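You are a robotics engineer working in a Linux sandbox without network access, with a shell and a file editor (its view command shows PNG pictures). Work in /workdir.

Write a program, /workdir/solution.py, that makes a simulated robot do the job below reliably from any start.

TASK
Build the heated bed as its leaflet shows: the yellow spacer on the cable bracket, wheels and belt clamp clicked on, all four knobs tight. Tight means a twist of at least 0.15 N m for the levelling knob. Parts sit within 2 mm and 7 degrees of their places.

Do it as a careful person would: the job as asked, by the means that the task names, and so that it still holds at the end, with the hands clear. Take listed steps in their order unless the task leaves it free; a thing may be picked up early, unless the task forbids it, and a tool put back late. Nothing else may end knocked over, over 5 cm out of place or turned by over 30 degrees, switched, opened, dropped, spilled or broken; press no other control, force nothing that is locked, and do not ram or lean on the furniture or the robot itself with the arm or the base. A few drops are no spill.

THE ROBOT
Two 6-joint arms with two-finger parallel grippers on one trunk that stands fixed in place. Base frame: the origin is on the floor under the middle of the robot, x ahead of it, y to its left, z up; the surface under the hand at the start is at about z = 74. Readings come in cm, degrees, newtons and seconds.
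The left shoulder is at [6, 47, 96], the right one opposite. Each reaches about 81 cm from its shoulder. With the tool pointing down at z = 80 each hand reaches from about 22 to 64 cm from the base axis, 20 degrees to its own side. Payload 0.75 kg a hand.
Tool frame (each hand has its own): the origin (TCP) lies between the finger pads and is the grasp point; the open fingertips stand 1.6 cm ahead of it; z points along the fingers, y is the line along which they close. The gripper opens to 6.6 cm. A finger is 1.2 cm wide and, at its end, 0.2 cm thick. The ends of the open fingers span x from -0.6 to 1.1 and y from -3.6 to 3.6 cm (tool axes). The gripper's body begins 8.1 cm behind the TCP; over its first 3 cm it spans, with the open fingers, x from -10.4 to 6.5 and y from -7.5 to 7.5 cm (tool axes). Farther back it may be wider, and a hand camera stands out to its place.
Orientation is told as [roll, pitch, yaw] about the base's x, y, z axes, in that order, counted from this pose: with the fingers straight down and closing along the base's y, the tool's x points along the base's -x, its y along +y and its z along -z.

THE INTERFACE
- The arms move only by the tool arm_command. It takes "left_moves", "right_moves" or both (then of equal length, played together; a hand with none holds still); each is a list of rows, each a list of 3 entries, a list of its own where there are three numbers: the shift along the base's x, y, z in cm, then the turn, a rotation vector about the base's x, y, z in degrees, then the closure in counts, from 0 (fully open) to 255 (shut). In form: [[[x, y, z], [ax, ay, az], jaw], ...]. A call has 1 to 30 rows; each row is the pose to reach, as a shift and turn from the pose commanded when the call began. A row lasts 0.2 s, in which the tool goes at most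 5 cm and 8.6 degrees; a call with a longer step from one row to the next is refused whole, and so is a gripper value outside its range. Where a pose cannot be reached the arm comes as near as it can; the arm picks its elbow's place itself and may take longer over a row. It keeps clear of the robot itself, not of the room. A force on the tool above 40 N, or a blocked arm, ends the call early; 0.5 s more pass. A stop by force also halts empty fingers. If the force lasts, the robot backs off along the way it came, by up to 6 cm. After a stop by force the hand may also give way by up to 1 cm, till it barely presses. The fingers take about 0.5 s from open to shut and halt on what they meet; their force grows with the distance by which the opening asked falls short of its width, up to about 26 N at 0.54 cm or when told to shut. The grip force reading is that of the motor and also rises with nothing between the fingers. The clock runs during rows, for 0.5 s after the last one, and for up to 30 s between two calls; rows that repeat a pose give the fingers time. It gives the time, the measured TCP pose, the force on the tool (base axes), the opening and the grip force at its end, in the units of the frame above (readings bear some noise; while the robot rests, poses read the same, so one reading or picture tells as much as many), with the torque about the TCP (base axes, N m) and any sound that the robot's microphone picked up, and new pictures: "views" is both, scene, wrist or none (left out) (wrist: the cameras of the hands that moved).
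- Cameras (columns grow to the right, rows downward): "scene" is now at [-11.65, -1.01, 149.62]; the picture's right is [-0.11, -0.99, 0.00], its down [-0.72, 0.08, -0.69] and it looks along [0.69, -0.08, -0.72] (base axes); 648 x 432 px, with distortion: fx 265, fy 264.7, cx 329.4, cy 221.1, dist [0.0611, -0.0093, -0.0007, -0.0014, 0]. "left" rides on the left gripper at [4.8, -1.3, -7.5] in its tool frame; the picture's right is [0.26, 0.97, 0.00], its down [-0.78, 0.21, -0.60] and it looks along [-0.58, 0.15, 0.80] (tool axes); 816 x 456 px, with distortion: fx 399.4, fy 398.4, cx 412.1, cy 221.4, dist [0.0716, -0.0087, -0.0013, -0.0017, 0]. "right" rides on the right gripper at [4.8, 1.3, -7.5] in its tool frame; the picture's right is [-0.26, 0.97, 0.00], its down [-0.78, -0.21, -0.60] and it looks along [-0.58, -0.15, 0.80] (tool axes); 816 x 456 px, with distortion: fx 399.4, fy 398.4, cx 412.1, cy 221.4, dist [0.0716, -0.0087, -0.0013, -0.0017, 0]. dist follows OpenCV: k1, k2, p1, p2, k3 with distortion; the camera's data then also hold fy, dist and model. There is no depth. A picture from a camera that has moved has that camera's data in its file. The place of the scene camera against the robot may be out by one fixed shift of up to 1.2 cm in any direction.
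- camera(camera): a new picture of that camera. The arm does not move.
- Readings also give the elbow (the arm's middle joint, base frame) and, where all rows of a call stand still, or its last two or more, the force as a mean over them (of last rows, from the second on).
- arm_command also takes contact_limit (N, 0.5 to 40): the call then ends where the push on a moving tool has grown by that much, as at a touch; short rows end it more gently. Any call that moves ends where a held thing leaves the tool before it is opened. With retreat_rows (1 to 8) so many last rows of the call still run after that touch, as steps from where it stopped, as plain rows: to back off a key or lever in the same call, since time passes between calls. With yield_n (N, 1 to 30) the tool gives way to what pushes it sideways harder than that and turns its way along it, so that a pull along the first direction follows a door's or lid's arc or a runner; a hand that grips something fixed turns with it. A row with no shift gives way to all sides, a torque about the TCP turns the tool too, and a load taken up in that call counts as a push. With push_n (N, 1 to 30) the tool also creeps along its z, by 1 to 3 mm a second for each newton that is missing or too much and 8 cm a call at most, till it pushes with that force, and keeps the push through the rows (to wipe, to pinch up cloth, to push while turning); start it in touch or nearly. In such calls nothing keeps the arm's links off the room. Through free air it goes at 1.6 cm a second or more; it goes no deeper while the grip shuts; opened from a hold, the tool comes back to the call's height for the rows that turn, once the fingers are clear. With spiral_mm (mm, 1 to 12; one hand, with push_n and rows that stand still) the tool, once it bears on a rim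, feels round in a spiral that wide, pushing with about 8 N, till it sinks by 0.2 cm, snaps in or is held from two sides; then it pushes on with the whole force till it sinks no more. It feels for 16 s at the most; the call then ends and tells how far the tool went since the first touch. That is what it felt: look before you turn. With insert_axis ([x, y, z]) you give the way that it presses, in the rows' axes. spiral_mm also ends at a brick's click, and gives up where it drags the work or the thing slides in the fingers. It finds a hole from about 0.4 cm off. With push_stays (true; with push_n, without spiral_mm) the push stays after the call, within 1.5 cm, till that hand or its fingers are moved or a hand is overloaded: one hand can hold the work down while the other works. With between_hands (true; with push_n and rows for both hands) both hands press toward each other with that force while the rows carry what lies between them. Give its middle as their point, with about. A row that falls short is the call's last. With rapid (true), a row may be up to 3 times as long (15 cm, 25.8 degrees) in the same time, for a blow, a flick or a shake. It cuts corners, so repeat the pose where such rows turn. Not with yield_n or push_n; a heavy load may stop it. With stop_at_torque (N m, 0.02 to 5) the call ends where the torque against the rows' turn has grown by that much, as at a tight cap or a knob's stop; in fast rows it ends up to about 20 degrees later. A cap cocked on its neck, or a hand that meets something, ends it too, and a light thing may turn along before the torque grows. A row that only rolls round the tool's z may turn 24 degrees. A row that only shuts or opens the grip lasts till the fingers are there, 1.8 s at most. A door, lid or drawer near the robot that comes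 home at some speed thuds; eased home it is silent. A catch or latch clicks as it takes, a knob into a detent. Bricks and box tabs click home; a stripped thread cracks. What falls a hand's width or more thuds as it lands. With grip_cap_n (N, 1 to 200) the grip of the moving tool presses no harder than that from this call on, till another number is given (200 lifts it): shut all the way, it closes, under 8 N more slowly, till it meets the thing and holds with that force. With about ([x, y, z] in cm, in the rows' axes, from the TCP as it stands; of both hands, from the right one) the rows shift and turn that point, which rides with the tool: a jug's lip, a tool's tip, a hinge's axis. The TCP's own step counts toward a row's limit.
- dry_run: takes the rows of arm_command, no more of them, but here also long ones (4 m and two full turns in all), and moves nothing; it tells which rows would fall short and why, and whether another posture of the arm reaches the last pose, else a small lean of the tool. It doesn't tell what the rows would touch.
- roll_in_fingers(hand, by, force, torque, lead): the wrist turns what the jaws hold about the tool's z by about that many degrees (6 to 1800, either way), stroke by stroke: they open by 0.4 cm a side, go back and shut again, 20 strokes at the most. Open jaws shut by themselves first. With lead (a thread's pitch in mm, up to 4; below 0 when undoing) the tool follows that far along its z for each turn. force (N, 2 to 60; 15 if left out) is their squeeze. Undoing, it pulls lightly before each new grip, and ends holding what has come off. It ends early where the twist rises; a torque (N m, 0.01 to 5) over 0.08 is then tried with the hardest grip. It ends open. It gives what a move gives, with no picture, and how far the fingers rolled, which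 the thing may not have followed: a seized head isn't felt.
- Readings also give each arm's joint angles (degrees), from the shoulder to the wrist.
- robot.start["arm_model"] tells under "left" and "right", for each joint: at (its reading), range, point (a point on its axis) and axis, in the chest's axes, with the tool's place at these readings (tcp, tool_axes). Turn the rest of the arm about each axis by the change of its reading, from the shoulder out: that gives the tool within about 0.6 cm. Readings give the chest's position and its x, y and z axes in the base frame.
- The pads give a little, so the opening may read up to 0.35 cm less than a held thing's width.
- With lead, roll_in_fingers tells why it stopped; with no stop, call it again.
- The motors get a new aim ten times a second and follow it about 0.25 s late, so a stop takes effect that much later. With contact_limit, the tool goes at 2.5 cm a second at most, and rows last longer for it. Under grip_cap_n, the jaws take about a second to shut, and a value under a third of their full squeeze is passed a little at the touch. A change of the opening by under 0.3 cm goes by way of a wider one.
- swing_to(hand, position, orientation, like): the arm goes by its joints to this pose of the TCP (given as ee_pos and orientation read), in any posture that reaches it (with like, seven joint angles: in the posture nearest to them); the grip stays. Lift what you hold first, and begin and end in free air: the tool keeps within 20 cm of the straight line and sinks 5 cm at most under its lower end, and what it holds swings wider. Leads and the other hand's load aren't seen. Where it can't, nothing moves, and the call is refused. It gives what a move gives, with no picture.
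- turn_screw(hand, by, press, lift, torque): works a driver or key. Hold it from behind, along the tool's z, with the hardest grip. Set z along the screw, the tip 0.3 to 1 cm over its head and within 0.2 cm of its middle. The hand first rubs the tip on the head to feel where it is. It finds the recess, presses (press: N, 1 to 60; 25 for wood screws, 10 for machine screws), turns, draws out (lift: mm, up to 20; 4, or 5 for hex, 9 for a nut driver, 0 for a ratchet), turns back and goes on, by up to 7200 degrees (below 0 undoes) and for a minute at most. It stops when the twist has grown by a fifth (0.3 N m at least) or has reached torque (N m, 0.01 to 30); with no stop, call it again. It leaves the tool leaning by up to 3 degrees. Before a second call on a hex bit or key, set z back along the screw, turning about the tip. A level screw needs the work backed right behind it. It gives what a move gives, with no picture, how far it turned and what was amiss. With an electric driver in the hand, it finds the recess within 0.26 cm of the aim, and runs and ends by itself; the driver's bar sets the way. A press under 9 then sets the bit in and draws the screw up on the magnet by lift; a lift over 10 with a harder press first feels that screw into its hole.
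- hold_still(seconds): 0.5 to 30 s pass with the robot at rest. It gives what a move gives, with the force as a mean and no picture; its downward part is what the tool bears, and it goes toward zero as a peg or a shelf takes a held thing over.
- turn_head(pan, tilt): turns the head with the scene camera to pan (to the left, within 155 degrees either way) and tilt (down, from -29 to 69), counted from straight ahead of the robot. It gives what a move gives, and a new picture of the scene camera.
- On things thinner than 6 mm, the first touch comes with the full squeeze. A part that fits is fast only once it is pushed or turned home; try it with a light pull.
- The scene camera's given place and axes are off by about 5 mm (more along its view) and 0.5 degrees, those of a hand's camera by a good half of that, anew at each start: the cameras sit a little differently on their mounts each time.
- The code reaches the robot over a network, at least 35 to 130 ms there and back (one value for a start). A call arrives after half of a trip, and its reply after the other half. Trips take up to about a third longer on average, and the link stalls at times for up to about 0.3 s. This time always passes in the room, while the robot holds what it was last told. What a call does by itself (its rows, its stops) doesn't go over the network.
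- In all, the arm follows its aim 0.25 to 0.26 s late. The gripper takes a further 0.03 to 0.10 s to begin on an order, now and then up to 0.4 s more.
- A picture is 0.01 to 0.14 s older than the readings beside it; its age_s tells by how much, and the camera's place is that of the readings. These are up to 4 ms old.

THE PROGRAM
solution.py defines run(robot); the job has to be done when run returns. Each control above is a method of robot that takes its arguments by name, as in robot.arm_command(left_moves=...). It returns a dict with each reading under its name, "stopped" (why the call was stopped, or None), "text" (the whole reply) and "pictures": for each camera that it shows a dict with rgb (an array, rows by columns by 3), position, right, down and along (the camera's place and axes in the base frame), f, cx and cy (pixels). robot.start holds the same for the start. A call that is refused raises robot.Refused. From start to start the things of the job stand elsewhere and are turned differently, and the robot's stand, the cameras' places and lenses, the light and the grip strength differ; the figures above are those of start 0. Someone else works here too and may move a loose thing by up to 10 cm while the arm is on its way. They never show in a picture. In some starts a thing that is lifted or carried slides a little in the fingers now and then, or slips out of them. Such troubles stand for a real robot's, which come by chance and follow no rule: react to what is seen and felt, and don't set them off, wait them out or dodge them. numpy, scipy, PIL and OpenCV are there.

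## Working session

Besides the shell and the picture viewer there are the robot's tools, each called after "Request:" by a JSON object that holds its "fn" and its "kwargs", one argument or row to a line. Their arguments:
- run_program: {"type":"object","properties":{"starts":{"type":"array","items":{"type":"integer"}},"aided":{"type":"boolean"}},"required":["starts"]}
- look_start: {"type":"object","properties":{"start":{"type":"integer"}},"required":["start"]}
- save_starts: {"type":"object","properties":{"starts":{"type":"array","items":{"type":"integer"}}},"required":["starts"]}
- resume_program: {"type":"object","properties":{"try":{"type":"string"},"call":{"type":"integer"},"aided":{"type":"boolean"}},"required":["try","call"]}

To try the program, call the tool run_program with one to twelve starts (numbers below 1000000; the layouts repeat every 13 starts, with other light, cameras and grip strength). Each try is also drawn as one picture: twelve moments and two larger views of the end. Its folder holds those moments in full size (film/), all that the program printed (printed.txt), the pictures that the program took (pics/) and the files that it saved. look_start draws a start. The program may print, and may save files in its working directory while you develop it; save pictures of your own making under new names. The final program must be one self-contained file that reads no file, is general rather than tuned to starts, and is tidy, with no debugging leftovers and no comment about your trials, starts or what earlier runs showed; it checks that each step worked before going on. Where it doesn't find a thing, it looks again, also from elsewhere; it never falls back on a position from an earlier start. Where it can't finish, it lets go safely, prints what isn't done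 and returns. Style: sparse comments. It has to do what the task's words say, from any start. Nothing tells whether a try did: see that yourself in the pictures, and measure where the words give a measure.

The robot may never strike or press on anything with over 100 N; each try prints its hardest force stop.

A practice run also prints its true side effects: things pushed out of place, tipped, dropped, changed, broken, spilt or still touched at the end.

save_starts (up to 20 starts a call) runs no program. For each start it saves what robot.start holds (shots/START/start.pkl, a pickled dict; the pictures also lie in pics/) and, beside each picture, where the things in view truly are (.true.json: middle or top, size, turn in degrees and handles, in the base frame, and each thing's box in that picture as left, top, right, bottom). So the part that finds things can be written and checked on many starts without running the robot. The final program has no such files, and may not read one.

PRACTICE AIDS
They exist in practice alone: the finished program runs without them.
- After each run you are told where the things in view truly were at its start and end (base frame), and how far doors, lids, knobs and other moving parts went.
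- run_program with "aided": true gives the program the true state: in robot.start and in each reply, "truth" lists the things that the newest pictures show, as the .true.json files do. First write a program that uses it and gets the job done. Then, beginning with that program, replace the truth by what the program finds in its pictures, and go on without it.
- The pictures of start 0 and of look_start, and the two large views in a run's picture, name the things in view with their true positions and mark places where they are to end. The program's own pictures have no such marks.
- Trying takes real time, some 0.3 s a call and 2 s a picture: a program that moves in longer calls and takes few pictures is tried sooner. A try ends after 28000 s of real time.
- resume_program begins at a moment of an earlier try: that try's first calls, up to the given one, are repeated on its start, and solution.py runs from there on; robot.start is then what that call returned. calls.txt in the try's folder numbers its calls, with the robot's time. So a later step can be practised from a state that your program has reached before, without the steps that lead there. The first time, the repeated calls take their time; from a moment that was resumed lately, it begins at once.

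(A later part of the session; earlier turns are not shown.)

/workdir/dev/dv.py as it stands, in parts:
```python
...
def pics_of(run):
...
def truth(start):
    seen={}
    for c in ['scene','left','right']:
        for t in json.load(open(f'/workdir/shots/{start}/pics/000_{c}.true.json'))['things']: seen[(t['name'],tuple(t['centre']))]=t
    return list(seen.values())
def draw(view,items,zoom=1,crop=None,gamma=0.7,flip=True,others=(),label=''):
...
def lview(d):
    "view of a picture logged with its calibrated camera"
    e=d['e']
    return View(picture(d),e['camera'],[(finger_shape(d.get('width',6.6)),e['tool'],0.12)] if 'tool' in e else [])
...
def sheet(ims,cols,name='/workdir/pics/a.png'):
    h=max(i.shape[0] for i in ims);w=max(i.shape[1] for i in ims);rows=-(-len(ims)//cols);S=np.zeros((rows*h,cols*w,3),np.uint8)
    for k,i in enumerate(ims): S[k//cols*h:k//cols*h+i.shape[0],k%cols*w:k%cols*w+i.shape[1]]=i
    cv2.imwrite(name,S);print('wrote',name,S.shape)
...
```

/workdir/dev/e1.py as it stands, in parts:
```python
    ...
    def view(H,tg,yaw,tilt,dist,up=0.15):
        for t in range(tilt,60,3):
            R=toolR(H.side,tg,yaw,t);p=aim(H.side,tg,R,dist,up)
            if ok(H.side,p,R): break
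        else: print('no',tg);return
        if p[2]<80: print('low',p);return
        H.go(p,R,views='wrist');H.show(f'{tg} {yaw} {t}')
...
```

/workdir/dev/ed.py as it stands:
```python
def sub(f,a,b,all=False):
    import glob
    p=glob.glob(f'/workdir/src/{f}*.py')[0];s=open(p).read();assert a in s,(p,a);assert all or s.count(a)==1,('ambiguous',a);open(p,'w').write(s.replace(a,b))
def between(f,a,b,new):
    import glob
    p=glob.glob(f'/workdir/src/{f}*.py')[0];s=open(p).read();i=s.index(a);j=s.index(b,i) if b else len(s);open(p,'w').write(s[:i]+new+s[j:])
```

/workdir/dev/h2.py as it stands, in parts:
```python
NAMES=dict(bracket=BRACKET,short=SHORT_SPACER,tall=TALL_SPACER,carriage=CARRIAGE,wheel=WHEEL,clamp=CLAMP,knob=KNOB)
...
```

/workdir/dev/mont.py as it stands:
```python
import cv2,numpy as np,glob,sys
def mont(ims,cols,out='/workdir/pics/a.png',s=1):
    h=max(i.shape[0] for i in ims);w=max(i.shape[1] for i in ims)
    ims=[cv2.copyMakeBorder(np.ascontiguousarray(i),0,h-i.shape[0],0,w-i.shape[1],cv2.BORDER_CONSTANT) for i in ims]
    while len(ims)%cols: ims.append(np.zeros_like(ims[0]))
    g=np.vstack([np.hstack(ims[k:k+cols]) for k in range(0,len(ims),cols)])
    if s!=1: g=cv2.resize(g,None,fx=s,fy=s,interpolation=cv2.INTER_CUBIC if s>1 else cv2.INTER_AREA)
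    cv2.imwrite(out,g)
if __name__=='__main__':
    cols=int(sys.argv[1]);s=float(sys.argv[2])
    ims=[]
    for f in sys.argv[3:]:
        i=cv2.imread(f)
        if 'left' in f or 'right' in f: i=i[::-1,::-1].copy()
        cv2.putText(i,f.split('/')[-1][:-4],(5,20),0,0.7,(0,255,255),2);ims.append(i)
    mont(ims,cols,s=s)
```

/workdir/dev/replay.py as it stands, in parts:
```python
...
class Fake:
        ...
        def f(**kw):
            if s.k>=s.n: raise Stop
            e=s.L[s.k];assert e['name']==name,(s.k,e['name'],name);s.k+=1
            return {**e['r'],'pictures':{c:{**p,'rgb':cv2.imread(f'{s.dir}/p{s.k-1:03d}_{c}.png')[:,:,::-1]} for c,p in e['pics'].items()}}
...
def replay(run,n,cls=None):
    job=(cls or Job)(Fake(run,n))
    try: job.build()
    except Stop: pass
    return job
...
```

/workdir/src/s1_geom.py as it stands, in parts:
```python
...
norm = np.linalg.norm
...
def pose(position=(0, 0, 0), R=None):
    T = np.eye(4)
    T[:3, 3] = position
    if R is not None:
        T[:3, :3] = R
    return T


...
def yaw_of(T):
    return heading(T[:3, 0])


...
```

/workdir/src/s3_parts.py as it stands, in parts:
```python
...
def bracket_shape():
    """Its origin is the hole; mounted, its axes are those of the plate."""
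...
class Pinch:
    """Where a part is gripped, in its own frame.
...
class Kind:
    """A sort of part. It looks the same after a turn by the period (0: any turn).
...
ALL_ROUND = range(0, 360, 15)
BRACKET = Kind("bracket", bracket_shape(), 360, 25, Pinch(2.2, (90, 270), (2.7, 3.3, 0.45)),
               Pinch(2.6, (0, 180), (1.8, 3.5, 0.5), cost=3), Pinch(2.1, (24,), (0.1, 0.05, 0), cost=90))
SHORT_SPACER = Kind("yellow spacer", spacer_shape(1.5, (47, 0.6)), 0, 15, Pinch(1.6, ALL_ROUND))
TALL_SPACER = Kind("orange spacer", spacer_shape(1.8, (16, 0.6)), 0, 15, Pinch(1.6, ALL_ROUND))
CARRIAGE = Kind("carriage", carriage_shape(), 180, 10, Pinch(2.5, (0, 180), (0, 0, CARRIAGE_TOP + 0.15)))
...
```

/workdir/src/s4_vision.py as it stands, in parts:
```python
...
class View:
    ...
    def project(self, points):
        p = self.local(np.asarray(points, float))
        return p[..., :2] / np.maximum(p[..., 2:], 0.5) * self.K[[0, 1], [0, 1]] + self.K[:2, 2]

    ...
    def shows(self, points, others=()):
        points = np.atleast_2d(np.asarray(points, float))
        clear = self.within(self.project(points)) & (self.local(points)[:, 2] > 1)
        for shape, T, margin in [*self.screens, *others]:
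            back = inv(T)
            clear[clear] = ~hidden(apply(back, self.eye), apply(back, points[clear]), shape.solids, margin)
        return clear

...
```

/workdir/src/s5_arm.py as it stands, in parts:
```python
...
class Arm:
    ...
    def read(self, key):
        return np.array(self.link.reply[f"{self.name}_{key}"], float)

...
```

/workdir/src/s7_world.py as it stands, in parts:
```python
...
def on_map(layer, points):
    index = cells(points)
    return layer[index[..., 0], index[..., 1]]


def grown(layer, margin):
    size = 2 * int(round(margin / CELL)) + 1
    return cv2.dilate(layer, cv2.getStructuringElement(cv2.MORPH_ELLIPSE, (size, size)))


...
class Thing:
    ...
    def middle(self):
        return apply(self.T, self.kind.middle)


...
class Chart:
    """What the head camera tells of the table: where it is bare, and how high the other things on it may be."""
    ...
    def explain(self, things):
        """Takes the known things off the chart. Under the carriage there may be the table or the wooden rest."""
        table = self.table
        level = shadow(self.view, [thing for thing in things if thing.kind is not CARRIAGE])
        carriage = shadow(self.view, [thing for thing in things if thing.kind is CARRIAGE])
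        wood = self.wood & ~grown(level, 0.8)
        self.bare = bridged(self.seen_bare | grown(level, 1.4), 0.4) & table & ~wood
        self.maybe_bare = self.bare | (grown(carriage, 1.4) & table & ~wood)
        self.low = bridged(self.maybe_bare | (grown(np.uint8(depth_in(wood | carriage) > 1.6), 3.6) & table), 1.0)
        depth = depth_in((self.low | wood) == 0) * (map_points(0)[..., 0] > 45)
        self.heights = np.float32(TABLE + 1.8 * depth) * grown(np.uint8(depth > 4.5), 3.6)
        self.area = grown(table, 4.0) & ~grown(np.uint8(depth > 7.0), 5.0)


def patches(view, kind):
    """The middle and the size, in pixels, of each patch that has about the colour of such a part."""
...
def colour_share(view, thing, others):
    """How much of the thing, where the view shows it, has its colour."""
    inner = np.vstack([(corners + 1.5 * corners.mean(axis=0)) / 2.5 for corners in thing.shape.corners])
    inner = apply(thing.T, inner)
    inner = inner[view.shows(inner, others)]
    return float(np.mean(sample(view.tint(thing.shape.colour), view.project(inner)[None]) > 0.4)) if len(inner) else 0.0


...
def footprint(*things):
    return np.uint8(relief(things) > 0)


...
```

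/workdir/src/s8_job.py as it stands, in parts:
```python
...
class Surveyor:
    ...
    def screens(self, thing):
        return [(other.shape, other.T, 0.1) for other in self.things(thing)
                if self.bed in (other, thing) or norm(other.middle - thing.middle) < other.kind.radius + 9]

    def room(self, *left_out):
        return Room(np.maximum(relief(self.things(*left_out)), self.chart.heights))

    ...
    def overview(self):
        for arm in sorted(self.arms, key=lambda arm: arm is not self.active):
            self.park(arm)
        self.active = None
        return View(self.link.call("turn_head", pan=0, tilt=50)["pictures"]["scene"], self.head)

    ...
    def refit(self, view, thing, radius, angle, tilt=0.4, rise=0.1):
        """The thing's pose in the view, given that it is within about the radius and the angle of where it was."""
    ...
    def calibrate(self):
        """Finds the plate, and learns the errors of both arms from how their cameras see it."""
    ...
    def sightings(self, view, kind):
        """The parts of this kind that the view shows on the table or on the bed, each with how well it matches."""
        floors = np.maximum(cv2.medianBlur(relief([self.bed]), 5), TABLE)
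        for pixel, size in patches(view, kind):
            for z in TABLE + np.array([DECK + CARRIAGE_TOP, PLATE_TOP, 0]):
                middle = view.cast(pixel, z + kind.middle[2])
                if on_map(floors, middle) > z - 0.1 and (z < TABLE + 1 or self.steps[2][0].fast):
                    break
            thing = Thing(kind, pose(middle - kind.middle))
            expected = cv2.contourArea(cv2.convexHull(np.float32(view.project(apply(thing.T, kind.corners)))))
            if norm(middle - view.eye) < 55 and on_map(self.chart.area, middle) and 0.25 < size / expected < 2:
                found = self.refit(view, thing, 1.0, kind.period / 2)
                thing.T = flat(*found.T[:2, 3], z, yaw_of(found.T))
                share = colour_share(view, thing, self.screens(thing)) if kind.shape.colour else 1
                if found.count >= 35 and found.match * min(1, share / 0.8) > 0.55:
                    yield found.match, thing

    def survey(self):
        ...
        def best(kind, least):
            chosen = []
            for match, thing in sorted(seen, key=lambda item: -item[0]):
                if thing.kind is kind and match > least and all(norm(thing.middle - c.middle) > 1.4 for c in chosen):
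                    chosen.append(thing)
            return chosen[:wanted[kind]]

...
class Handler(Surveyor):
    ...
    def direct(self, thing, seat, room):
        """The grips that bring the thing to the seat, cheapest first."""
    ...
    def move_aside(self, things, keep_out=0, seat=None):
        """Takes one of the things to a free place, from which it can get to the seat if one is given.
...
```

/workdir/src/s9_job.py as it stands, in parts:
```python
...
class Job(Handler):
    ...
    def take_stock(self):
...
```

Request:
{"fn": "run_program", "kwargs": {
  "starts": [7,8,1]
}}

```text
start 7: the program ran to its end; ended at 371 s after 165 calls; force stops 0; side effects: none; picture: runs/030_start7/film.png
truly, at the start (base frame, cm): heated bed plate middle [44.0, -9.0, 75.8], turned -90.0 degrees; cable bracket middle [62.4, 6.7, 74.7], turned -19.0 degrees; short bed spacer middle [63.2, -20.9, 74.7], turned -103.0 degrees; tall bed spacer middle [64.5, -30.3, 74.9], turned 61.0 degrees; tall bed spacer middle [49.2, -40.1, 74.9], turned 157.0 degrees; tall bed spacer middle [60.4, -3.8, 74.9], turned 147.0 degrees; bed carriage middle [55.1, 19.3, 76.5], turned 26.0 degrees; rail wheel middle [66.3, -14.3, 74.5], turned 71.0 degrees; rail wheel middle [65.1, -39.4, 74.5], turned 164.0 degrees; rail wheel middle [49.6, -24.5, 74.5], turned 103.0 degrees; rail wheel middle [42.2, -35.9, 74.5], turned -150.0 degrees; belt clamp middle [56.1, -37.0, 74.7], turned 145.0 degrees; levelling knob middle [27.7, -25.2, 74.7], turned 98.0 degrees; levelling knob middle [38.4, -27.1, 74.7], turned -76.0 degrees; levelling knob middle [55.7, -28.3, 74.7], turned -159.0 degrees; levelling knob middle [33.0, -40.7, 74.7], turned 58.0 degrees
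truly, at the end (base frame, cm): heated bed plate middle [44.0, -9.0, 75.8], turned -90.0 degrees; cable bracket middle [67.1, 1.0, 74.7], turned -30.0 degrees; short bed spacer middle [63.2, -20.9, 74.7], turned -103.0 degrees; tall bed spacer middle [64.5, -30.3, 74.9], turned 61.0 degrees; tall bed spacer middle [49.2, -40.1, 74.9], turned 157.0 degrees; tall bed spacer middle [60.4, -3.8, 74.9], turned 147.0 degrees; bed carriage middle [55.1, 19.3, 76.5], turned 26.0 degrees; rail wheel middle [66.3, -14.3, 74.5], turned 71.0 degrees; rail wheel middle [65.1, -39.4, 74.5], turned 164.0 degrees; rail wheel middle [49.6, -24.5, 74.5], turned 103.0 degrees; rail wheel middle [42.2, -35.9, 74.5], turned -150.0 degrees; belt clamp middle [56.1, -37.0, 74.7], turned 145.0 degrees; levelling knob middle [27.7, -25.2, 74.7], turned 98.0 degrees; levelling knob middle [38.4, -27.1, 74.7], turned -76.0 degrees; levelling knob middle [55.7, -28.3, 74.7], turned -159.0 degrees; levelling knob middle [33.0, -40.7, 74.7], turned 58.0 degrees

start 8: the program ran to its end; ended at 193 s after 95 calls; force stops 0; side effects: none; picture: runs/030_start8/film.png
truly, at the start (base frame, cm): heated bed plate middle [44.0, 1.0, 75.8], turned -90.0 degrees; cable bracket middle [64.5, 30.7, 74.7], turned -28.0 degrees; short bed spacer middle [37.0, -33.3, 74.7], turned 147.0 degrees; tall bed spacer middle [43.2, -19.9, 74.9], turned -126.0 degrees; tall bed spacer middle [55.3, -23.9, 74.9], turned 125.0 degrees; tall bed spacer middle [50.6, -30.1, 74.9], turned 58.0 degrees; bed carriage middle [39.0, 29.7, 76.8], turned -159.0 degrees; rail wheel middle [56.2, -15.4, 74.5], turned -76.0 degrees; rail wheel middle [63.6, 4.7, 74.5], turned 14.0 degrees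; rail wheel middle [51.0, -16.2, 74.5], turned -31.0 degrees; rail wheel middle [59.4, -7.8, 74.5], turned 67.0 degrees; belt clamp middle [64.3, -28.0, 74.7], turned 24.0 degrees; levelling knob middle [28.1, -11.3, 74.7], turned -84.0 degrees; levelling knob middle [42.7, -25.8, 74.7], turned -93.0 degrees; levelling knob middle [31.2, -23.1, 74.7], turned -114.0 degrees; levelling knob middle [28.8, -31.6, 74.7], turned 54.0 degrees
truly, at the end (base frame, cm): heated bed plate middle [44.0, 1.0, 75.8], turned -90.0 degrees; cable bracket middle [53.9, 18.8, 74.7], turned -31.0 degrees; short bed spacer middle [37.0, -33.3, 74.7], turned 147.0 degrees; tall bed spacer middle [43.2, -19.9, 74.9], turned -126.0 degrees; tall bed spacer middle [55.3, -23.9, 74.9], turned 125.0 degrees; tall bed spacer middle [50.6, -30.1, 74.9], turned 58.0 degrees; bed carriage middle [39.0, 29.7, 76.8], turned -159.0 degrees; rail wheel middle [56.2, -15.4, 74.5], turned -76.0 degrees; rail wheel middle [63.6, 4.7, 74.5], turned 14.0 degrees; rail wheel middle [51.0, -16.2, 74.5], turned -31.0 degrees; rail wheel middle [59.4, -7.8, 74.5], turned 67.0 degrees; belt clamp middle [64.3, -28.0, 74.7], turned 24.0 degrees; levelling knob middle [28.1, -11.3, 74.7], turned -84.0 degrees; levelling knob middle [42.7, -25.8, 74.7], turned -93.0 degrees; levelling knob middle [31.2, -23.1, 74.7], turned -114.0 degrees; levelling knob middle [28.8, -31.6, 74.7], turned 54.0 degrees

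start 1: the program crashed; ended at 302 s after 148 calls; force stops 0; side effects: none; picture: runs/030_start1/film.png
truly, at the start (base frame, cm): heated bed plate middle [39.9, -0.9, 75.8], turned -92.0 degrees; cable bracket middle [59.4, 18.6, 74.7], turned -22.0 degrees; short bed spacer middle [62.6, -17.3, 74.7], turned -178.0 degrees; tall bed spacer middle [60.8, -12.6, 74.9], turned 35.0 degrees; tall bed spacer middle [49.2, -20.9, 74.9], turned -75.0 degrees; tall bed spacer middle [49.9, -28.2, 74.9], turned 167.0 degrees; bed carriage middle [41.4, 27.9, 76.4], turned 77.0 degrees; rail wheel middle [23.7, -4.6, 74.5], turned -8.0 degrees; rail wheel middle [41.2, -29.0, 74.5], turned 65.0 degrees; rail wheel middle [63.5, -23.9, 74.5], turned -21.0 degrees; rail wheel middle [45.6, -34.4, 74.5], turned 99.0 degrees; belt clamp middle [37.6, -22.2, 74.7], turned -159.0 degrees; levelling knob middle [23.8, -19.3, 74.7], turned -105.0 degrees; levelling knob middle [25.8, -28.9, 74.7], turned -66.0 degrees; levelling knob middle [34.4, -34.0, 74.7], turned -98.0 degrees; levelling knob middle [57.0, -25.6, 74.7], turned -58.0 degrees
truly, at the end (base frame, cm): heated bed plate middle [39.9, -0.9, 75.8], turned -92.0 degrees; cable bracket middle [62.9, 19.9, 74.7], turned 6.0 degrees; short bed spacer middle [62.6, -17.3, 74.7], turned -178.0 degrees; tall bed spacer middle [60.8, -12.6, 74.9], turned 35.0 degrees; tall bed spacer middle [49.2, -20.9, 74.9], turned -75.0 degrees; tall bed spacer middle [49.9, -28.2, 74.9], turned 167.0 degrees; bed carriage middle [41.4, 27.9, 76.4], turned 77.0 degrees; rail wheel middle [23.7, -4.6, 74.5], turned -8.0 degrees; rail wheel middle [41.2, -29.0, 74.5], turned 65.0 degrees; rail wheel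 middle [63.5, -23.9, 74.5], turned -21.0 degrees; rail wheel middle [45.6, -34.4, 74.5], turned 99.0 degrees; belt clamp middle [37.6, -22.2, 74.7], turned -159.0 degrees; levelling knob middle [23.8, -19.3, 74.7], turned -105.0 degrees; levelling knob middle [25.8, -28.9, 74.7], turned -66.0 degrees; levelling knob middle [34.4, -34.0, 74.7], turned -98.0 degrees; levelling knob middle [57.0, -25.6, 74.7], turned -58.0 degrees
Traceback (most recent call last):
  File "solution.py", line 2095, in run
    try: main(Logged(robot))
         ~~~~^^^^^^^^^^^^^^^
  File "solution.py", line 2111, in main
    say('TEST',k,b[0].middle,yaw_of(b[0].T));job.move_aside(b,grown(footprint(*b),3.0))
                 ~^^^
IndexError: list index out of range
```

```bash
cd /workdir; ls runs | tail -8; for s in 7 8 1; do echo == $s; sed -n '/TEST 0/,$p' runs/030_start$s/out.txt | grep -vE "guess|carriage\?" | cut -c1-130 | sed 's/  */ /g' | head -22; done
```

```text
028_start57
028_start58
028_start59
028_start60
028_start61
030_start1
030_start7
030_start8
== 7
[76] TEST 0 [62.81 6.66 74.7 ] -19.04760142629139
[76] ASIDE bracket left lean 35 skew -24 w 2.1 [62.81 6.66 74.7 ] -> [41.5 11.3 74. ] 4 t 164.2
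[79] track bracket [ 0.07 -0.03 0.01 0.11 -0.45 0.33] 0.74 107
[80] land [ 0.05 -0.41 0.35 -0.66 -0.35 0.05] 3.2 [ 0. 0.15 0.19 -0.71 0.54 0. ]
[81] land [ 0.16 -0.17 0.27 0.01 -0.38 0.07] 2.1 [0. 0.03 0.29 0. 0.2 0. ]
[82] land [ 0.1 0.01 0.28 0.18 -0.43 0.22] 2.0 [ 0. 0.15 0.21 0. -0.29 0. ]
[83] land [ 0.12 -0.06 0.29 0.02 -0.39 0.1 ] 2.0 [ 0. 0.13 0.21 0. -0.09 0. ]
[84] land [ 0.02 -0.04 0.25 0.13 -0.33 0.07] 1.7 [ 0. 0.25 -0.05 0. -0.05 0. ]
[85] gripped 0.0 tips [ 0.33 -0.46 0.49]
[85] TROUBLE the fingers missed the bracket
[91] bed [ 0.01 0.02 0.03 0.01 0.02 -0.02] 0.59 815
[119] SURVEY car[55.5 19.3] bra[64.4 6. ] yel[ 63.7 -20.9] ora[61. -3.9] ora[ 65.2 -30.3] ora[ 50. -40.2] whe[ 67. -14.4] whe[
[119] TEST 1 [64.44 5.97 74.7 ] -22.887611709142487
[119] ASIDE bracket left lean 40 skew -24 w 2.1 [64.44 5.97 74.7 ] -> [41.5 11.3 74. ] 15 t 264.7
[122] track bracket [ 0.07 -0.24 -0.01 0.11 -0.45 0.67] 0.74 106
[123] land [-0.08 -0.53 0.31 -0.31 -0.24 -0.16] 3.4 [-0.33 0.01 0.36 -0.06 0.24 -0.06]
[124] land [ 0.39 0.17 0.31 -0.18 -0.32 0.38] 3.0 [ 0.31 0.06 0.28 0.06 0.13 -0.03]
[125] land [ 0.06 -0.04 0.29 -0.05 -0.04 0.17] 2.0 [ 0. 0.23 0.02 0. -0.09 0. ]
[126] land [-0. -0.13 0.29 -0.15 -0.08 0.31] 2.1 [ 0. 0.3 -0.18 0. 0.25 0. ]
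[127] land [-0.05 -0.23 0.28 -0.06 0.13 0.36] 2.2 [ 0. 0.27 -0.05 -0.64 0.19 0. ]
[128] gripped 0.0 tips [ 0.05 -0.73 0.51]
[128] TROUBLE the fingers missed the bracket
== 8
[60] TEST 0 [64.02 30.75 74.7 ] -28.28147254149882
[60] ASIDE bracket left lean 5 skew 0 w 2.1 [64.02 30.75 74.7 ] -> [50.79 34.32 74. ] -52 t 128.8
[63] track bracket [-0.16 0.11 -0.16 -0.04 0.19 -0.14] 0.75 110
[64] land [ 0.17 -0.29 0.11 -0.5 -0.39 -0. ] 1.9 [ 0. -0.03 0.26 -0.59 0.28 0. ]
[65] land [ 0.11 -0.03 0.07 0.42 -0.07 -0.22] 0.8 [ 0. -0.01 0.16 0. 0.06 0. ]
[66] gripped 2.1 tips [ 0.19 -0.24 0.12]
[69] load [-0.15 0.01 -0.01 -0.67 0.34 -2.05] 0.57 0 [0.57, 0.43, 0.52, 0.43, 0.52, 0.12, 0.53, 0.14, 0.49, 0.11]
[70] land [ 0.19 -0.42 -0.15 -0.12 0.11 -0.49] 1.8 [ 0. -0.41 0.45 -0.86 0.22 0. ]
[71] land [ 0.07 -0.18 -0.14 0.32 0.11 -0.95] 1.1 [ 0. -0.28 0.23 0. 0.09 0. ]
[72] land [-0.03 -0.15 0. 0.32 0.11 -0.95] 0.6 [ 0. -0.02 0.05 0. -0.07 0. ]
[73] lowered [ 0.07 -0.17 -0.09 0.25 -0.07 -0.93] [-5.9 1.2 3.7]
[77] track bracket [ 0.02 0.03 -0.14 0.02 0.12 -0.51] 0.79 110
[77] TEST 1 [53.29 34.4 74.7 ] -46.43809460223773
[77] ASIDE bracket left lean 0 skew 0 w 2.1 [53.29 34.4 74.7 ] -> [50.95 18.1 74. ] -55 t 162.2
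[79] track bracket [-0.01 -0.02 -0.1 -0.15 0.49 0.03] 0.77 110
[80] land [ 0.08 -0.08 0.06 -0.17 0.11 0.08] 0.7 [ 0. 0.01 0.13 0. -0.01 0. ]
[81] gripped 2.1 tips [ 0.22 -0.03 0.05]
[84] load [-0.13 0.06 -0.02 -0.93 0.15 -0.05] 0.55 0 [0.55, 0.39, 0.51, 0.5, 0.5, 0.16, 0.47, 0.12, 0.0, 0.0]
[85] land [-0.26 -0.38 0.13 -0.2 0.19 -0.07] 1.8 [ 0. 0.14 -0.03 -1.01 -0.12 0. ]
[86] land [-0.06 -0.07 -0.03 0.63 -0.42 -0.52] 0.5 [ 0. -0.03 -0.01 0. 0.02 0. ]
[87] lowered [ 0.09 -0.13 -0.03 0.5 -0.71 -0.51] [-7.5 5.8 4.6]
[91] track bracket [-0.01 0.02 -0.08 -0.2 0.09 -0.38] 0.77 110
== 1
[60] TEST 0 [59.84 19.25 74.7 ] -22.007450681801327
[60] ASIDE bracket left lean 5 skew 0 w 2.1 [59.84 19.25 74.7 ] -> [53.35 27.7 74. ] -48 t 141.0
[63] track bracket [-0.24 -0.48 -0.05 -0.21 -0.47 0.01] 0.79 110
[64] land [ 0.18 0.06 0. -0.2 -0.38 0.3 ] 1.0 [ 0. -0.07 0.12 0.33 0.21 0. ]
[65] gripped 0.0 tips [ 0.28 -0.04 0.02]
[65] TROUBLE the fingers missed the bracket
[71] bed [-0. -0.05 -0.01 0.07 0.1 0.02] 0.59 843
[148] SURVEY car[41.6 28.1] yel[ 62.8 -17. ] ora[ 61.1 -12.2] ora[ 49.7 -20.6] ora[ 50.3 -27.9] whe[24. -4.4] whe[ 63.9 -23.5] wh
```

```bash
cd /workdir/dev; cat > u7.py <<'EOF'
from replay import *
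import dv
class J(Job):
    def build(s):
        BRACKET.pinches[2].cost=-60
        s.take_stock();b=[t for t in s.loose if t.kind is BRACKET]
        try: s.move_aside(b,grown(footprint(*b),3.0))
        except Trouble: s.dbg=True;s.take_stock()
    dbg=False
    def sightings(s,view,kind):
        if s.dbg and kind is BRACKET:
            p=np.array([63.3,20.5,74.7]);px=view.project(p)
            if view.shows(p)[0]:
                near=[(np.round(a),round(b)) for a,b in patches(view,kind) if norm(a-px)<40]
                th=Thing(kind,pose(p-kind.middle));f=s.refit(view,th,1.0,180);th.T=f.T
                print(s.link.robot.k-1,px.round(),round(norm(p-view.eye)),near,'area',on_map(s.chart.area,p),round(f.match,2),f.count,round(yaw_of(f.T)),round(colour_share(view,th,s.screens(th)),2))
                IM.append(draw(view,[(kind.shape,f.T)],2,130))
        return super().sightings(view,kind)
IM=[]
job=replay('030_start1',148,J)
sheet(IM[:8],4)
EOF
python3 u7.py
```

```text
89 [611. 154.] 34 [(array([608., 154.]), 3594), (array([598., 165.]), 241)] area 0 0.84 108 6 1.0
91 [366. 188.] 32 [(array([362., 189.]), 3072), (array([357., 199.]), 230)] area 0 0.73 117 6 1.0
93 [338. 373.] 39 [(array([337., 375.]), 2429), (array([332., 383.]), 174)] area 0 0.75 117 6 1.0
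117 [490. 229.] 35 [(array([487., 229.]), 2654), (array([481., 239.]), 194)] area 0 0.82 108 6 1.0
132 [384. 353.] 53 [(array([386., 350.]), 827), (array([378., 345.]), 59)] area 0 0.71 108 6 1.0
137 [399. 428.] 60 [(array([399., 429.]), 817), (array([390., 432.]), 36)] area 0 0.7 113 5 1.0
143 [353.  84.] 29 [(array([350.,  76.]), 4578), (array([335.,  75.]), 390)] area 0 0.79 116 6 1.0
145 [470. 287.] 38 [(array([469., 282.]), 1999), (array([458., 279.]), 122)] area 0 0.79 109 6 1.0
147 [390. 347.] 47 [(array([389., 346.]), 1288), (array([379., 346.]), 64)] area 0 0.77 114 6 1.0
wrote /workdir/pics/a.png (520, 1040, 3)
```

View /workdir/pics/a.png

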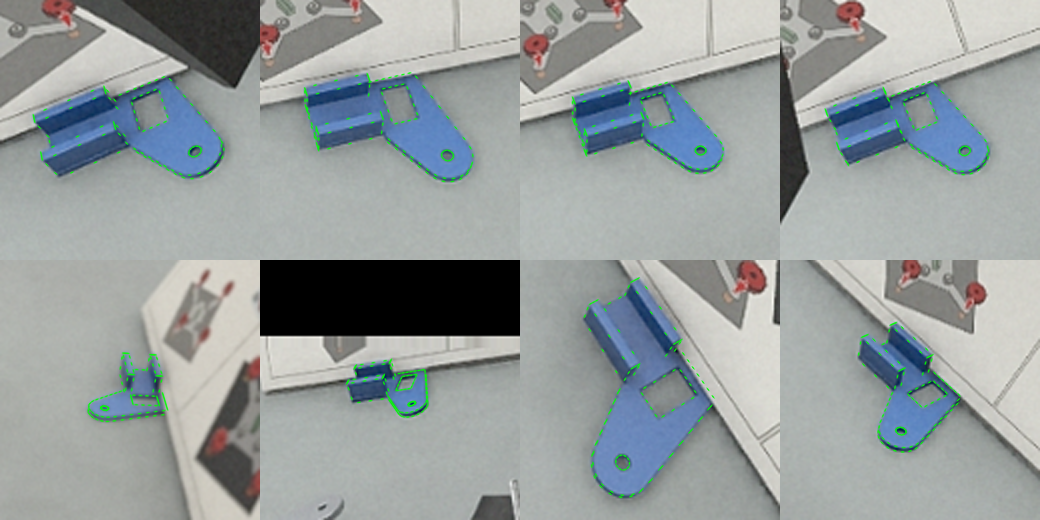

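```bash
cd /workdir/dev; python3 - <<'EOF'
from ed import *
sub('s7','''        self.area = grown(table, 4.0) & ~grown(np.uint8(depth > 7.0), 5.0)
''','''        self.area = grown(table, 4.0) * (depth < 7.0)
''')
sub('s3','''BRACKET = Kind("bracket", bracket_shape(), 360, 25, Pinch(2.2, (90, 270), (2.7, 3.3, 0.45)),
               Pinch(2.6, (0, 180), (1.8, 3.5, 0.5), cost=3), Pinch(2.1, (24,), (0.1, 0.05, 0), cost=90))
''','''BRACKET = Kind("bracket", bracket_shape(), 360, 25,
               Pinch(2.2, (90, 270), (2.7, 3.3, 0.45)), Pinch(2.6, (0, 180), (1.8, 3.5, 0.5), cost=3))
''')
EOF
cat > u8.py <<'EOF'
"false sightings in logged surveys; low-match true ones"
from replay import *
exec(open('h2.py').read())
for run in sys.argv[1:]:
    job=Job(Fake(run,70));job.calibrate();job.chart=Chart(job.overview(),job.bed);S=int(run.split('start')[1])
    tr=truth(S%13);sh=job.bed.T[:2,3]-[t for t in tr if 'plate' in t['name']][0]['centre'][:2]
    P=pics_of(run);k0=job.link.robot.k;end=int([l for l in open(f'/workdir/runs/{run}/out.txt') if 'SURVEY' in l][0].split(']')[0][1:])
    false=[];best={}
    for d in P:
        if k0<=d['i']<end and d['cam']!='scene':
            v=lview(d)
            for n,kind in NAMES.items():
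                if kind is CARRIAGE: continue
                for m,t in job.sightings(v,kind):
                    near=[x for x in tr if n in x['name'] and norm(t.middle[:2]-sh-x['centre'][:2])<2.5]
                    if near: key=(n,tuple(near[0]['centre'][:2]));best[key]=max(best.get(key,0),m)
                    else: false.append((d['i'],n,t.middle[:2].round().tolist(),round(m,2)))
    print(run,len(best),'least',sorted((round(m,2),k[0]) for k,m in best.items())[:2],'FALSE',false,flush=True)
EOF
export OMP_NUM_THREADS=1 OPENBLAS_NUM_THREADS=1
(timeout 570 python3 u8.py $(for s in 50 51 52 53 54 55 56 57 58 59 60 61; do echo 028_start$s; done) > /tmp/m1.txt 2>&1 & timeout 570 python3 u8.py $(for s in 38 39 40 41 42 43 44 45 46 47 48 49; do echo 027_start$s; done) > /tmp/m2.txt 2>&1; wait); cat /tmp/m1.txt /tmp/m2.txt | cut -c1-300
```

```text
028_start50 14 least [(0.7, 'wheel'), (0.7, 'wheel')] FALSE [(53, 'tall', [74.0, -12.0], 0.61)]
028_start51 14 least [(0.68, 'clamp'), (0.75, 'wheel')] FALSE []
028_start52 14 least [(0.6, 'knob'), (0.67, 'clamp')] FALSE []
028_start53 14 least [(0.73, 'wheel'), (0.75, 'wheel')] FALSE []
028_start54 14 least [(0.79, 'wheel'), (0.79, 'wheel')] FALSE [(70, 'tall', [72.0, 6.0], 0.61)]
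028_start55 14 least [(0.67, 'wheel'), (0.73, 'wheel')] FALSE []
028_start56 13 least [(0.7, 'wheel'), (0.72, 'clamp')] FALSE [(42, 'tall', [75.0, 10.0], 0.6)]
028_start57 14 least [(0.69, 'wheel'), (0.7, 'knob')] FALSE []
028_start58 14 least [(0.64, 'clamp'), (0.72, 'wheel')] FALSE []
028_start59 14 least [(0.69, 'wheel'), (0.72, 'wheel')] FALSE []
028_start60 14 least [(0.68, 'clamp'), (0.76, 'wheel')] FALSE []
028_start61 14 least [(0.74, 'wheel'), (0.76, 'clamp')] FALSE [(38, 'wheel', [56.0, 46.0], 0.56)]
027_start38 14 least [(0.68, 'clamp'), (0.77, 'wheel')] FALSE [(46, 'wheel', [61.0, 60.0], 0.6)]
027_start39 14 least [(0.73, 'wheel'), (0.76, 'clamp')] FALSE []
027_start40 14 least [(0.7, 'knob'), (0.71, 'clamp')] FALSE []
027_start41 14 least [(0.71, 'wheel'), (0.75, 'wheel')] FALSE [(42, 'tall', [71.0, 6.0], 0.57)]
027_start42 14 least [(0.68, 'wheel'), (0.73, 'wheel')] FALSE [(42, 'tall', [70.0, 12.0], 0.56)]
027_start43 13 least [(0.71, 'wheel'), (0.73, 'clamp')] FALSE [(42, 'tall', [75.0, 10.0], 0.64), (68, 'tall', [75.0, 10.0], 0.56)]
027_start44 14 least [(0.69, 'clamp'), (0.72, 'wheel')] FALSE []
027_start45 14 least [(0.66, 'wheel'), (0.68, 'clamp')] FALSE []
027_start46 14 least [(0.68, 'wheel'), (0.7, 'wheel')] FALSE []
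027_start47 14 least [(0.67, 'clamp'), (0.73, 'wheel')] FALSE []
027_start48 14 least [(0.72, 'wheel'), (0.72, 'wheel')] FALSE []
027_start49 14 least [(0.64, 'clamp'), (0.66, 'wheel')] FALSE []
```

```bash
cd /workdir/dev; python3 - <<'EOF'
from ed import *
sub('s8','''                if found.count >= 35 and found.match * min(1, share / 0.8) > 0.55:
                    yield found.match, thing
''','''                match = found.match - 0.12 * bool(on_map(self.chart.heights, middle))
                if found.count >= 35 and match * min(1, share / 0.8) > 0.55:
                    yield match, thing
''')
EOF
export OMP_NUM_THREADS=1 OPENBLAS_NUM_THREADS=1
cat > u9.py <<'EOF'
from replay import *
import dv
dv.say=lambda *a: print(*a) if str(a[0]).startswith(('SURVEY','ASIDE')) else None
class J(Job):
    def build(s):
        B=BRACKET.pinches;BRACKET.pinches=(*B,Pinch(2.1,(24,),(0.1,0.05,0),cost=-60))
        s.take_stock();b=[t for t in s.loose if t.kind is BRACKET]
        try: s.move_aside(b,grown(footprint(*b),3.0))
        except Trouble: BRACKET.pinches=B;s.take_stock()
job=replay('030_start1',148,J)
b=[t for t in job.loose if t.kind is BRACKET];job.cleared=lambda a,t:True;job.pick=lambda g:None;job.put=lambda a,p:None
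print([(g.lean,round(g.cost)) for g in job.direct(b[0],job.seats[0],job.room(b[0]))][:3],job.move_aside(b,seat=job.seats[0]))
EOF
(timeout 570 python3 u8.py 028_start{50,54,56,61} 027_start{38,43} > /tmp/m1.txt 2>&1 & python3 u9.py 2>&1 | cut -c1-200; wait); cut -c1-200 /tmp/m1.txt
```

```text
SURVEY car[41.7 28.1] bra[59.8 19.2] yel[ 62.8 -17. ] ora[ 61.2 -12.4] ora[ 49.7 -20.5] ora[ 50.2 -27.9] whe[24.  -4.4] whe[ 63.9 -23.5] whe[ 41.7 -28.5] whe[ 46.  -34.2] bel[ 37.8 -22.1] kno[ 24.3 -1
ASIDE bracket left lean 5 skew 0 w 2.1 [59.838 19.249 74.7  ] -> [53.349 27.704 74.   ] -48 t 141.0
SURVEY car[41.6 28.1] bra[63.  20.3] yel[ 62.8 -17. ] ora[ 61.1 -12.2] ora[ 49.7 -20.6] ora[ 50.3 -27.9] whe[24.  -4.4] whe[ 63.9 -23.5] whe[ 41.6 -28.6] whe[ 46.  -34.2] bel[ 37.9 -22.1] kno[ 26.2 -2
ASIDE bracket left lean 15 skew 0 w 2.6 [62.968 20.252 74.7  ] -> [53.658 24.752 74.   ] 83 t 223.7
[] True
028_start50 14 least [(0.7, 'wheel'), (0.7, 'wheel')] FALSE [(53, 'tall', [74.0, -12.0], 0.61)]
028_start54 14 least [(0.74, 'knob'), (0.79, 'wheel')] FALSE []
028_start56 13 least [(0.7, 'wheel'), (0.72, 'clamp')] FALSE []
028_start61 14 least [(0.74, 'wheel'), (0.76, 'clamp')] FALSE []
027_start38 14 least [(0.68, 'clamp'), (0.77, 'wheel')] FALSE []
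027_start43 13 least [(0.71, 'wheel'), (0.73, 'clamp')] FALSE []
```

```bash
cd /workdir && ls && ls src dev && wc -l src/*.py && cat dev/build.sh && cat dev/harness.py && cat dev/w.py && ls runs | tail -20
```

```text
__pycache__
dev
pics
runs
shots
solution.py
src
start0
dev:
an1.py
an10.py
an11.py
an12.py
an13.py
an14.py
an2.py
an3.py
an4.py
an5.py
an6.py
an7.py
an8.py
an9.py
base0.py
build.sh
calib.pkl
calib_store.py
calls.py
carr0.pkl
dv.py
e1.py
e10.py
e11.py
e12.py
e13.py
e14.py
e2.py
e3.py
e4.py
e5.py
e6.py
e7.py
e8.py
e9.py
ed.py
edit1.py
edit2.py
edit3.py
fing.py
geo.py
h2.py
harness.py
lands.py
lay.py
loads.py
low.py
mk.sh
mock.py
mock2.py
models.py
mont.py
old
pk.py
plate0.pkl
plate1.pkl
rect0.py
replay.py
show.py
show2.py
st.py
t1.py
t10.py
t11.py
t12.py
t13.py
t14.py
t15.py
t16.py
t17.py
t18.py
t19.py
t2.py
t20.py
t21.py
t22.py
t23.py
t24.py
t25.py
t26.py
t27.py
t28.py
t3.py
t4.py
t5.py
t6.py
t7.py
t8.py
t9.py
tw.py
tw2.py
u1.py
u2.py
u3.py
u4.py
u5.py
u6.py
u7.py
u8.py
u9.py
w.py
x1.py
yaw.py

src:
s1_geom.py
s2_shape.py
s3_parts.py
s4_vision.py
s5_arm.py
s6_calib.py
s7_world.py
s8_job.py
s9_job.py
  137 src/s1_geom.py
  122 src/s2_shape.py
  191 src/s3_parts.py
  219 src/s4_vision.py
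  274 src/s5_arm.py
   65 src/s6_calib.py
  229 src/s7_world.py
  478 src/s8_job.py
  350 src/s9_job.py
 2065 total
#!/bin/bash
cd /workdir; cat src/s*.py dev/harness.py $(for f in "$@"; do echo dev/$f.py; done) > solution.py; python3 -m py_compile solution.py


# ---- dev harness
_run=run
import pickle,time,json
np.set_printoptions(suppress=True,precision=2,linewidth=200)
LOG=[]
def say(*a): print(f'[{len(LOG)}]',*a,file=open('out.txt','a'))
class Logged:
    def __init__(s,robot): s.r=robot;s.start=robot.start;s.Refused=robot.Refused
    def __getattr__(s,name):
        def f(**kw):
            r=getattr(s.r,name)(**kw)
            LOG.append(dict(name=name,kw=kw,r={k:v for k,v in r.items() if k!='pictures'},pics={c:{k:v for k,v in p.items() if k!='rgb'} for c,p in r.get('pictures',{}).items()}))
            if r.get('stopped'): say('STOPPED',name,str(r['stopped'])[:110])
            for c,p in r.get('pictures',{}).items(): cv2.imwrite(f'p{len(LOG)-1:03d}_{c}.png',p['rgb'][:,:,::-1])
            return r
        return f
_look=Arm.look
def _look2(self):
    v=_look(self);LOG[-1].update(camera=v.camera,tool=self.tool,calibration=self.calibration.copy(),mount=self.mount);return v
Arm.look=_look2
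def save(): pickle.dump(LOG,open('log.pkl','wb'))
def extra(reply):
    return ' | '.join(l for l in reply['text'].split('\n') if not l.startswith(('left_','right_','chest','head pan','t:','left joints','right joints')))
def truth_of(link,name): return [t for t in link.reply.get('truth',[]) if name in t['name']]
def state(arm,tag,T=None):
    say(tag,'t',arm.link.reply['t'],'tool',arm.tool[:3,3],'' if T is None else f'err {difference(arm.tool,T)}','F',arm.read('force'),'T',arm.read('wrist_torque'),'w',arm.width,extra(arm.link.reply))
def run(robot):
    pickle.dump(robot.start,open('start.pkl','wb'))
    try: main(Logged(robot))
    finally: save()
_search=search
def search(view,shape,starts,shifts,blur,prior,mean=None,others=()):
    f=_search(view,shape,starts,shifts,blur,prior,mean,others)
    if hasattr(view,'n'): LOG[view.n].setdefault('fits',[]).append((f.T,f.match,f.count)+tuple(a.astype(np.float32) for a in edges_in(view,shape,f.T,others)[2:4]))
    return f
def _look3(self):
    v=_look2(self);v.n=len(LOG)-1;return v
Arm.look=_look3
def main(robot): _run(robot)
027_start45
027_start46
027_start47
027_start48
027_start49
028_start50
028_start51
028_start52
028_start53
028_start54
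028_start55
028_start56
028_start57
028_start58
028_start59
028_start60
028_start61
030_start1
030_start7
030_start8
```

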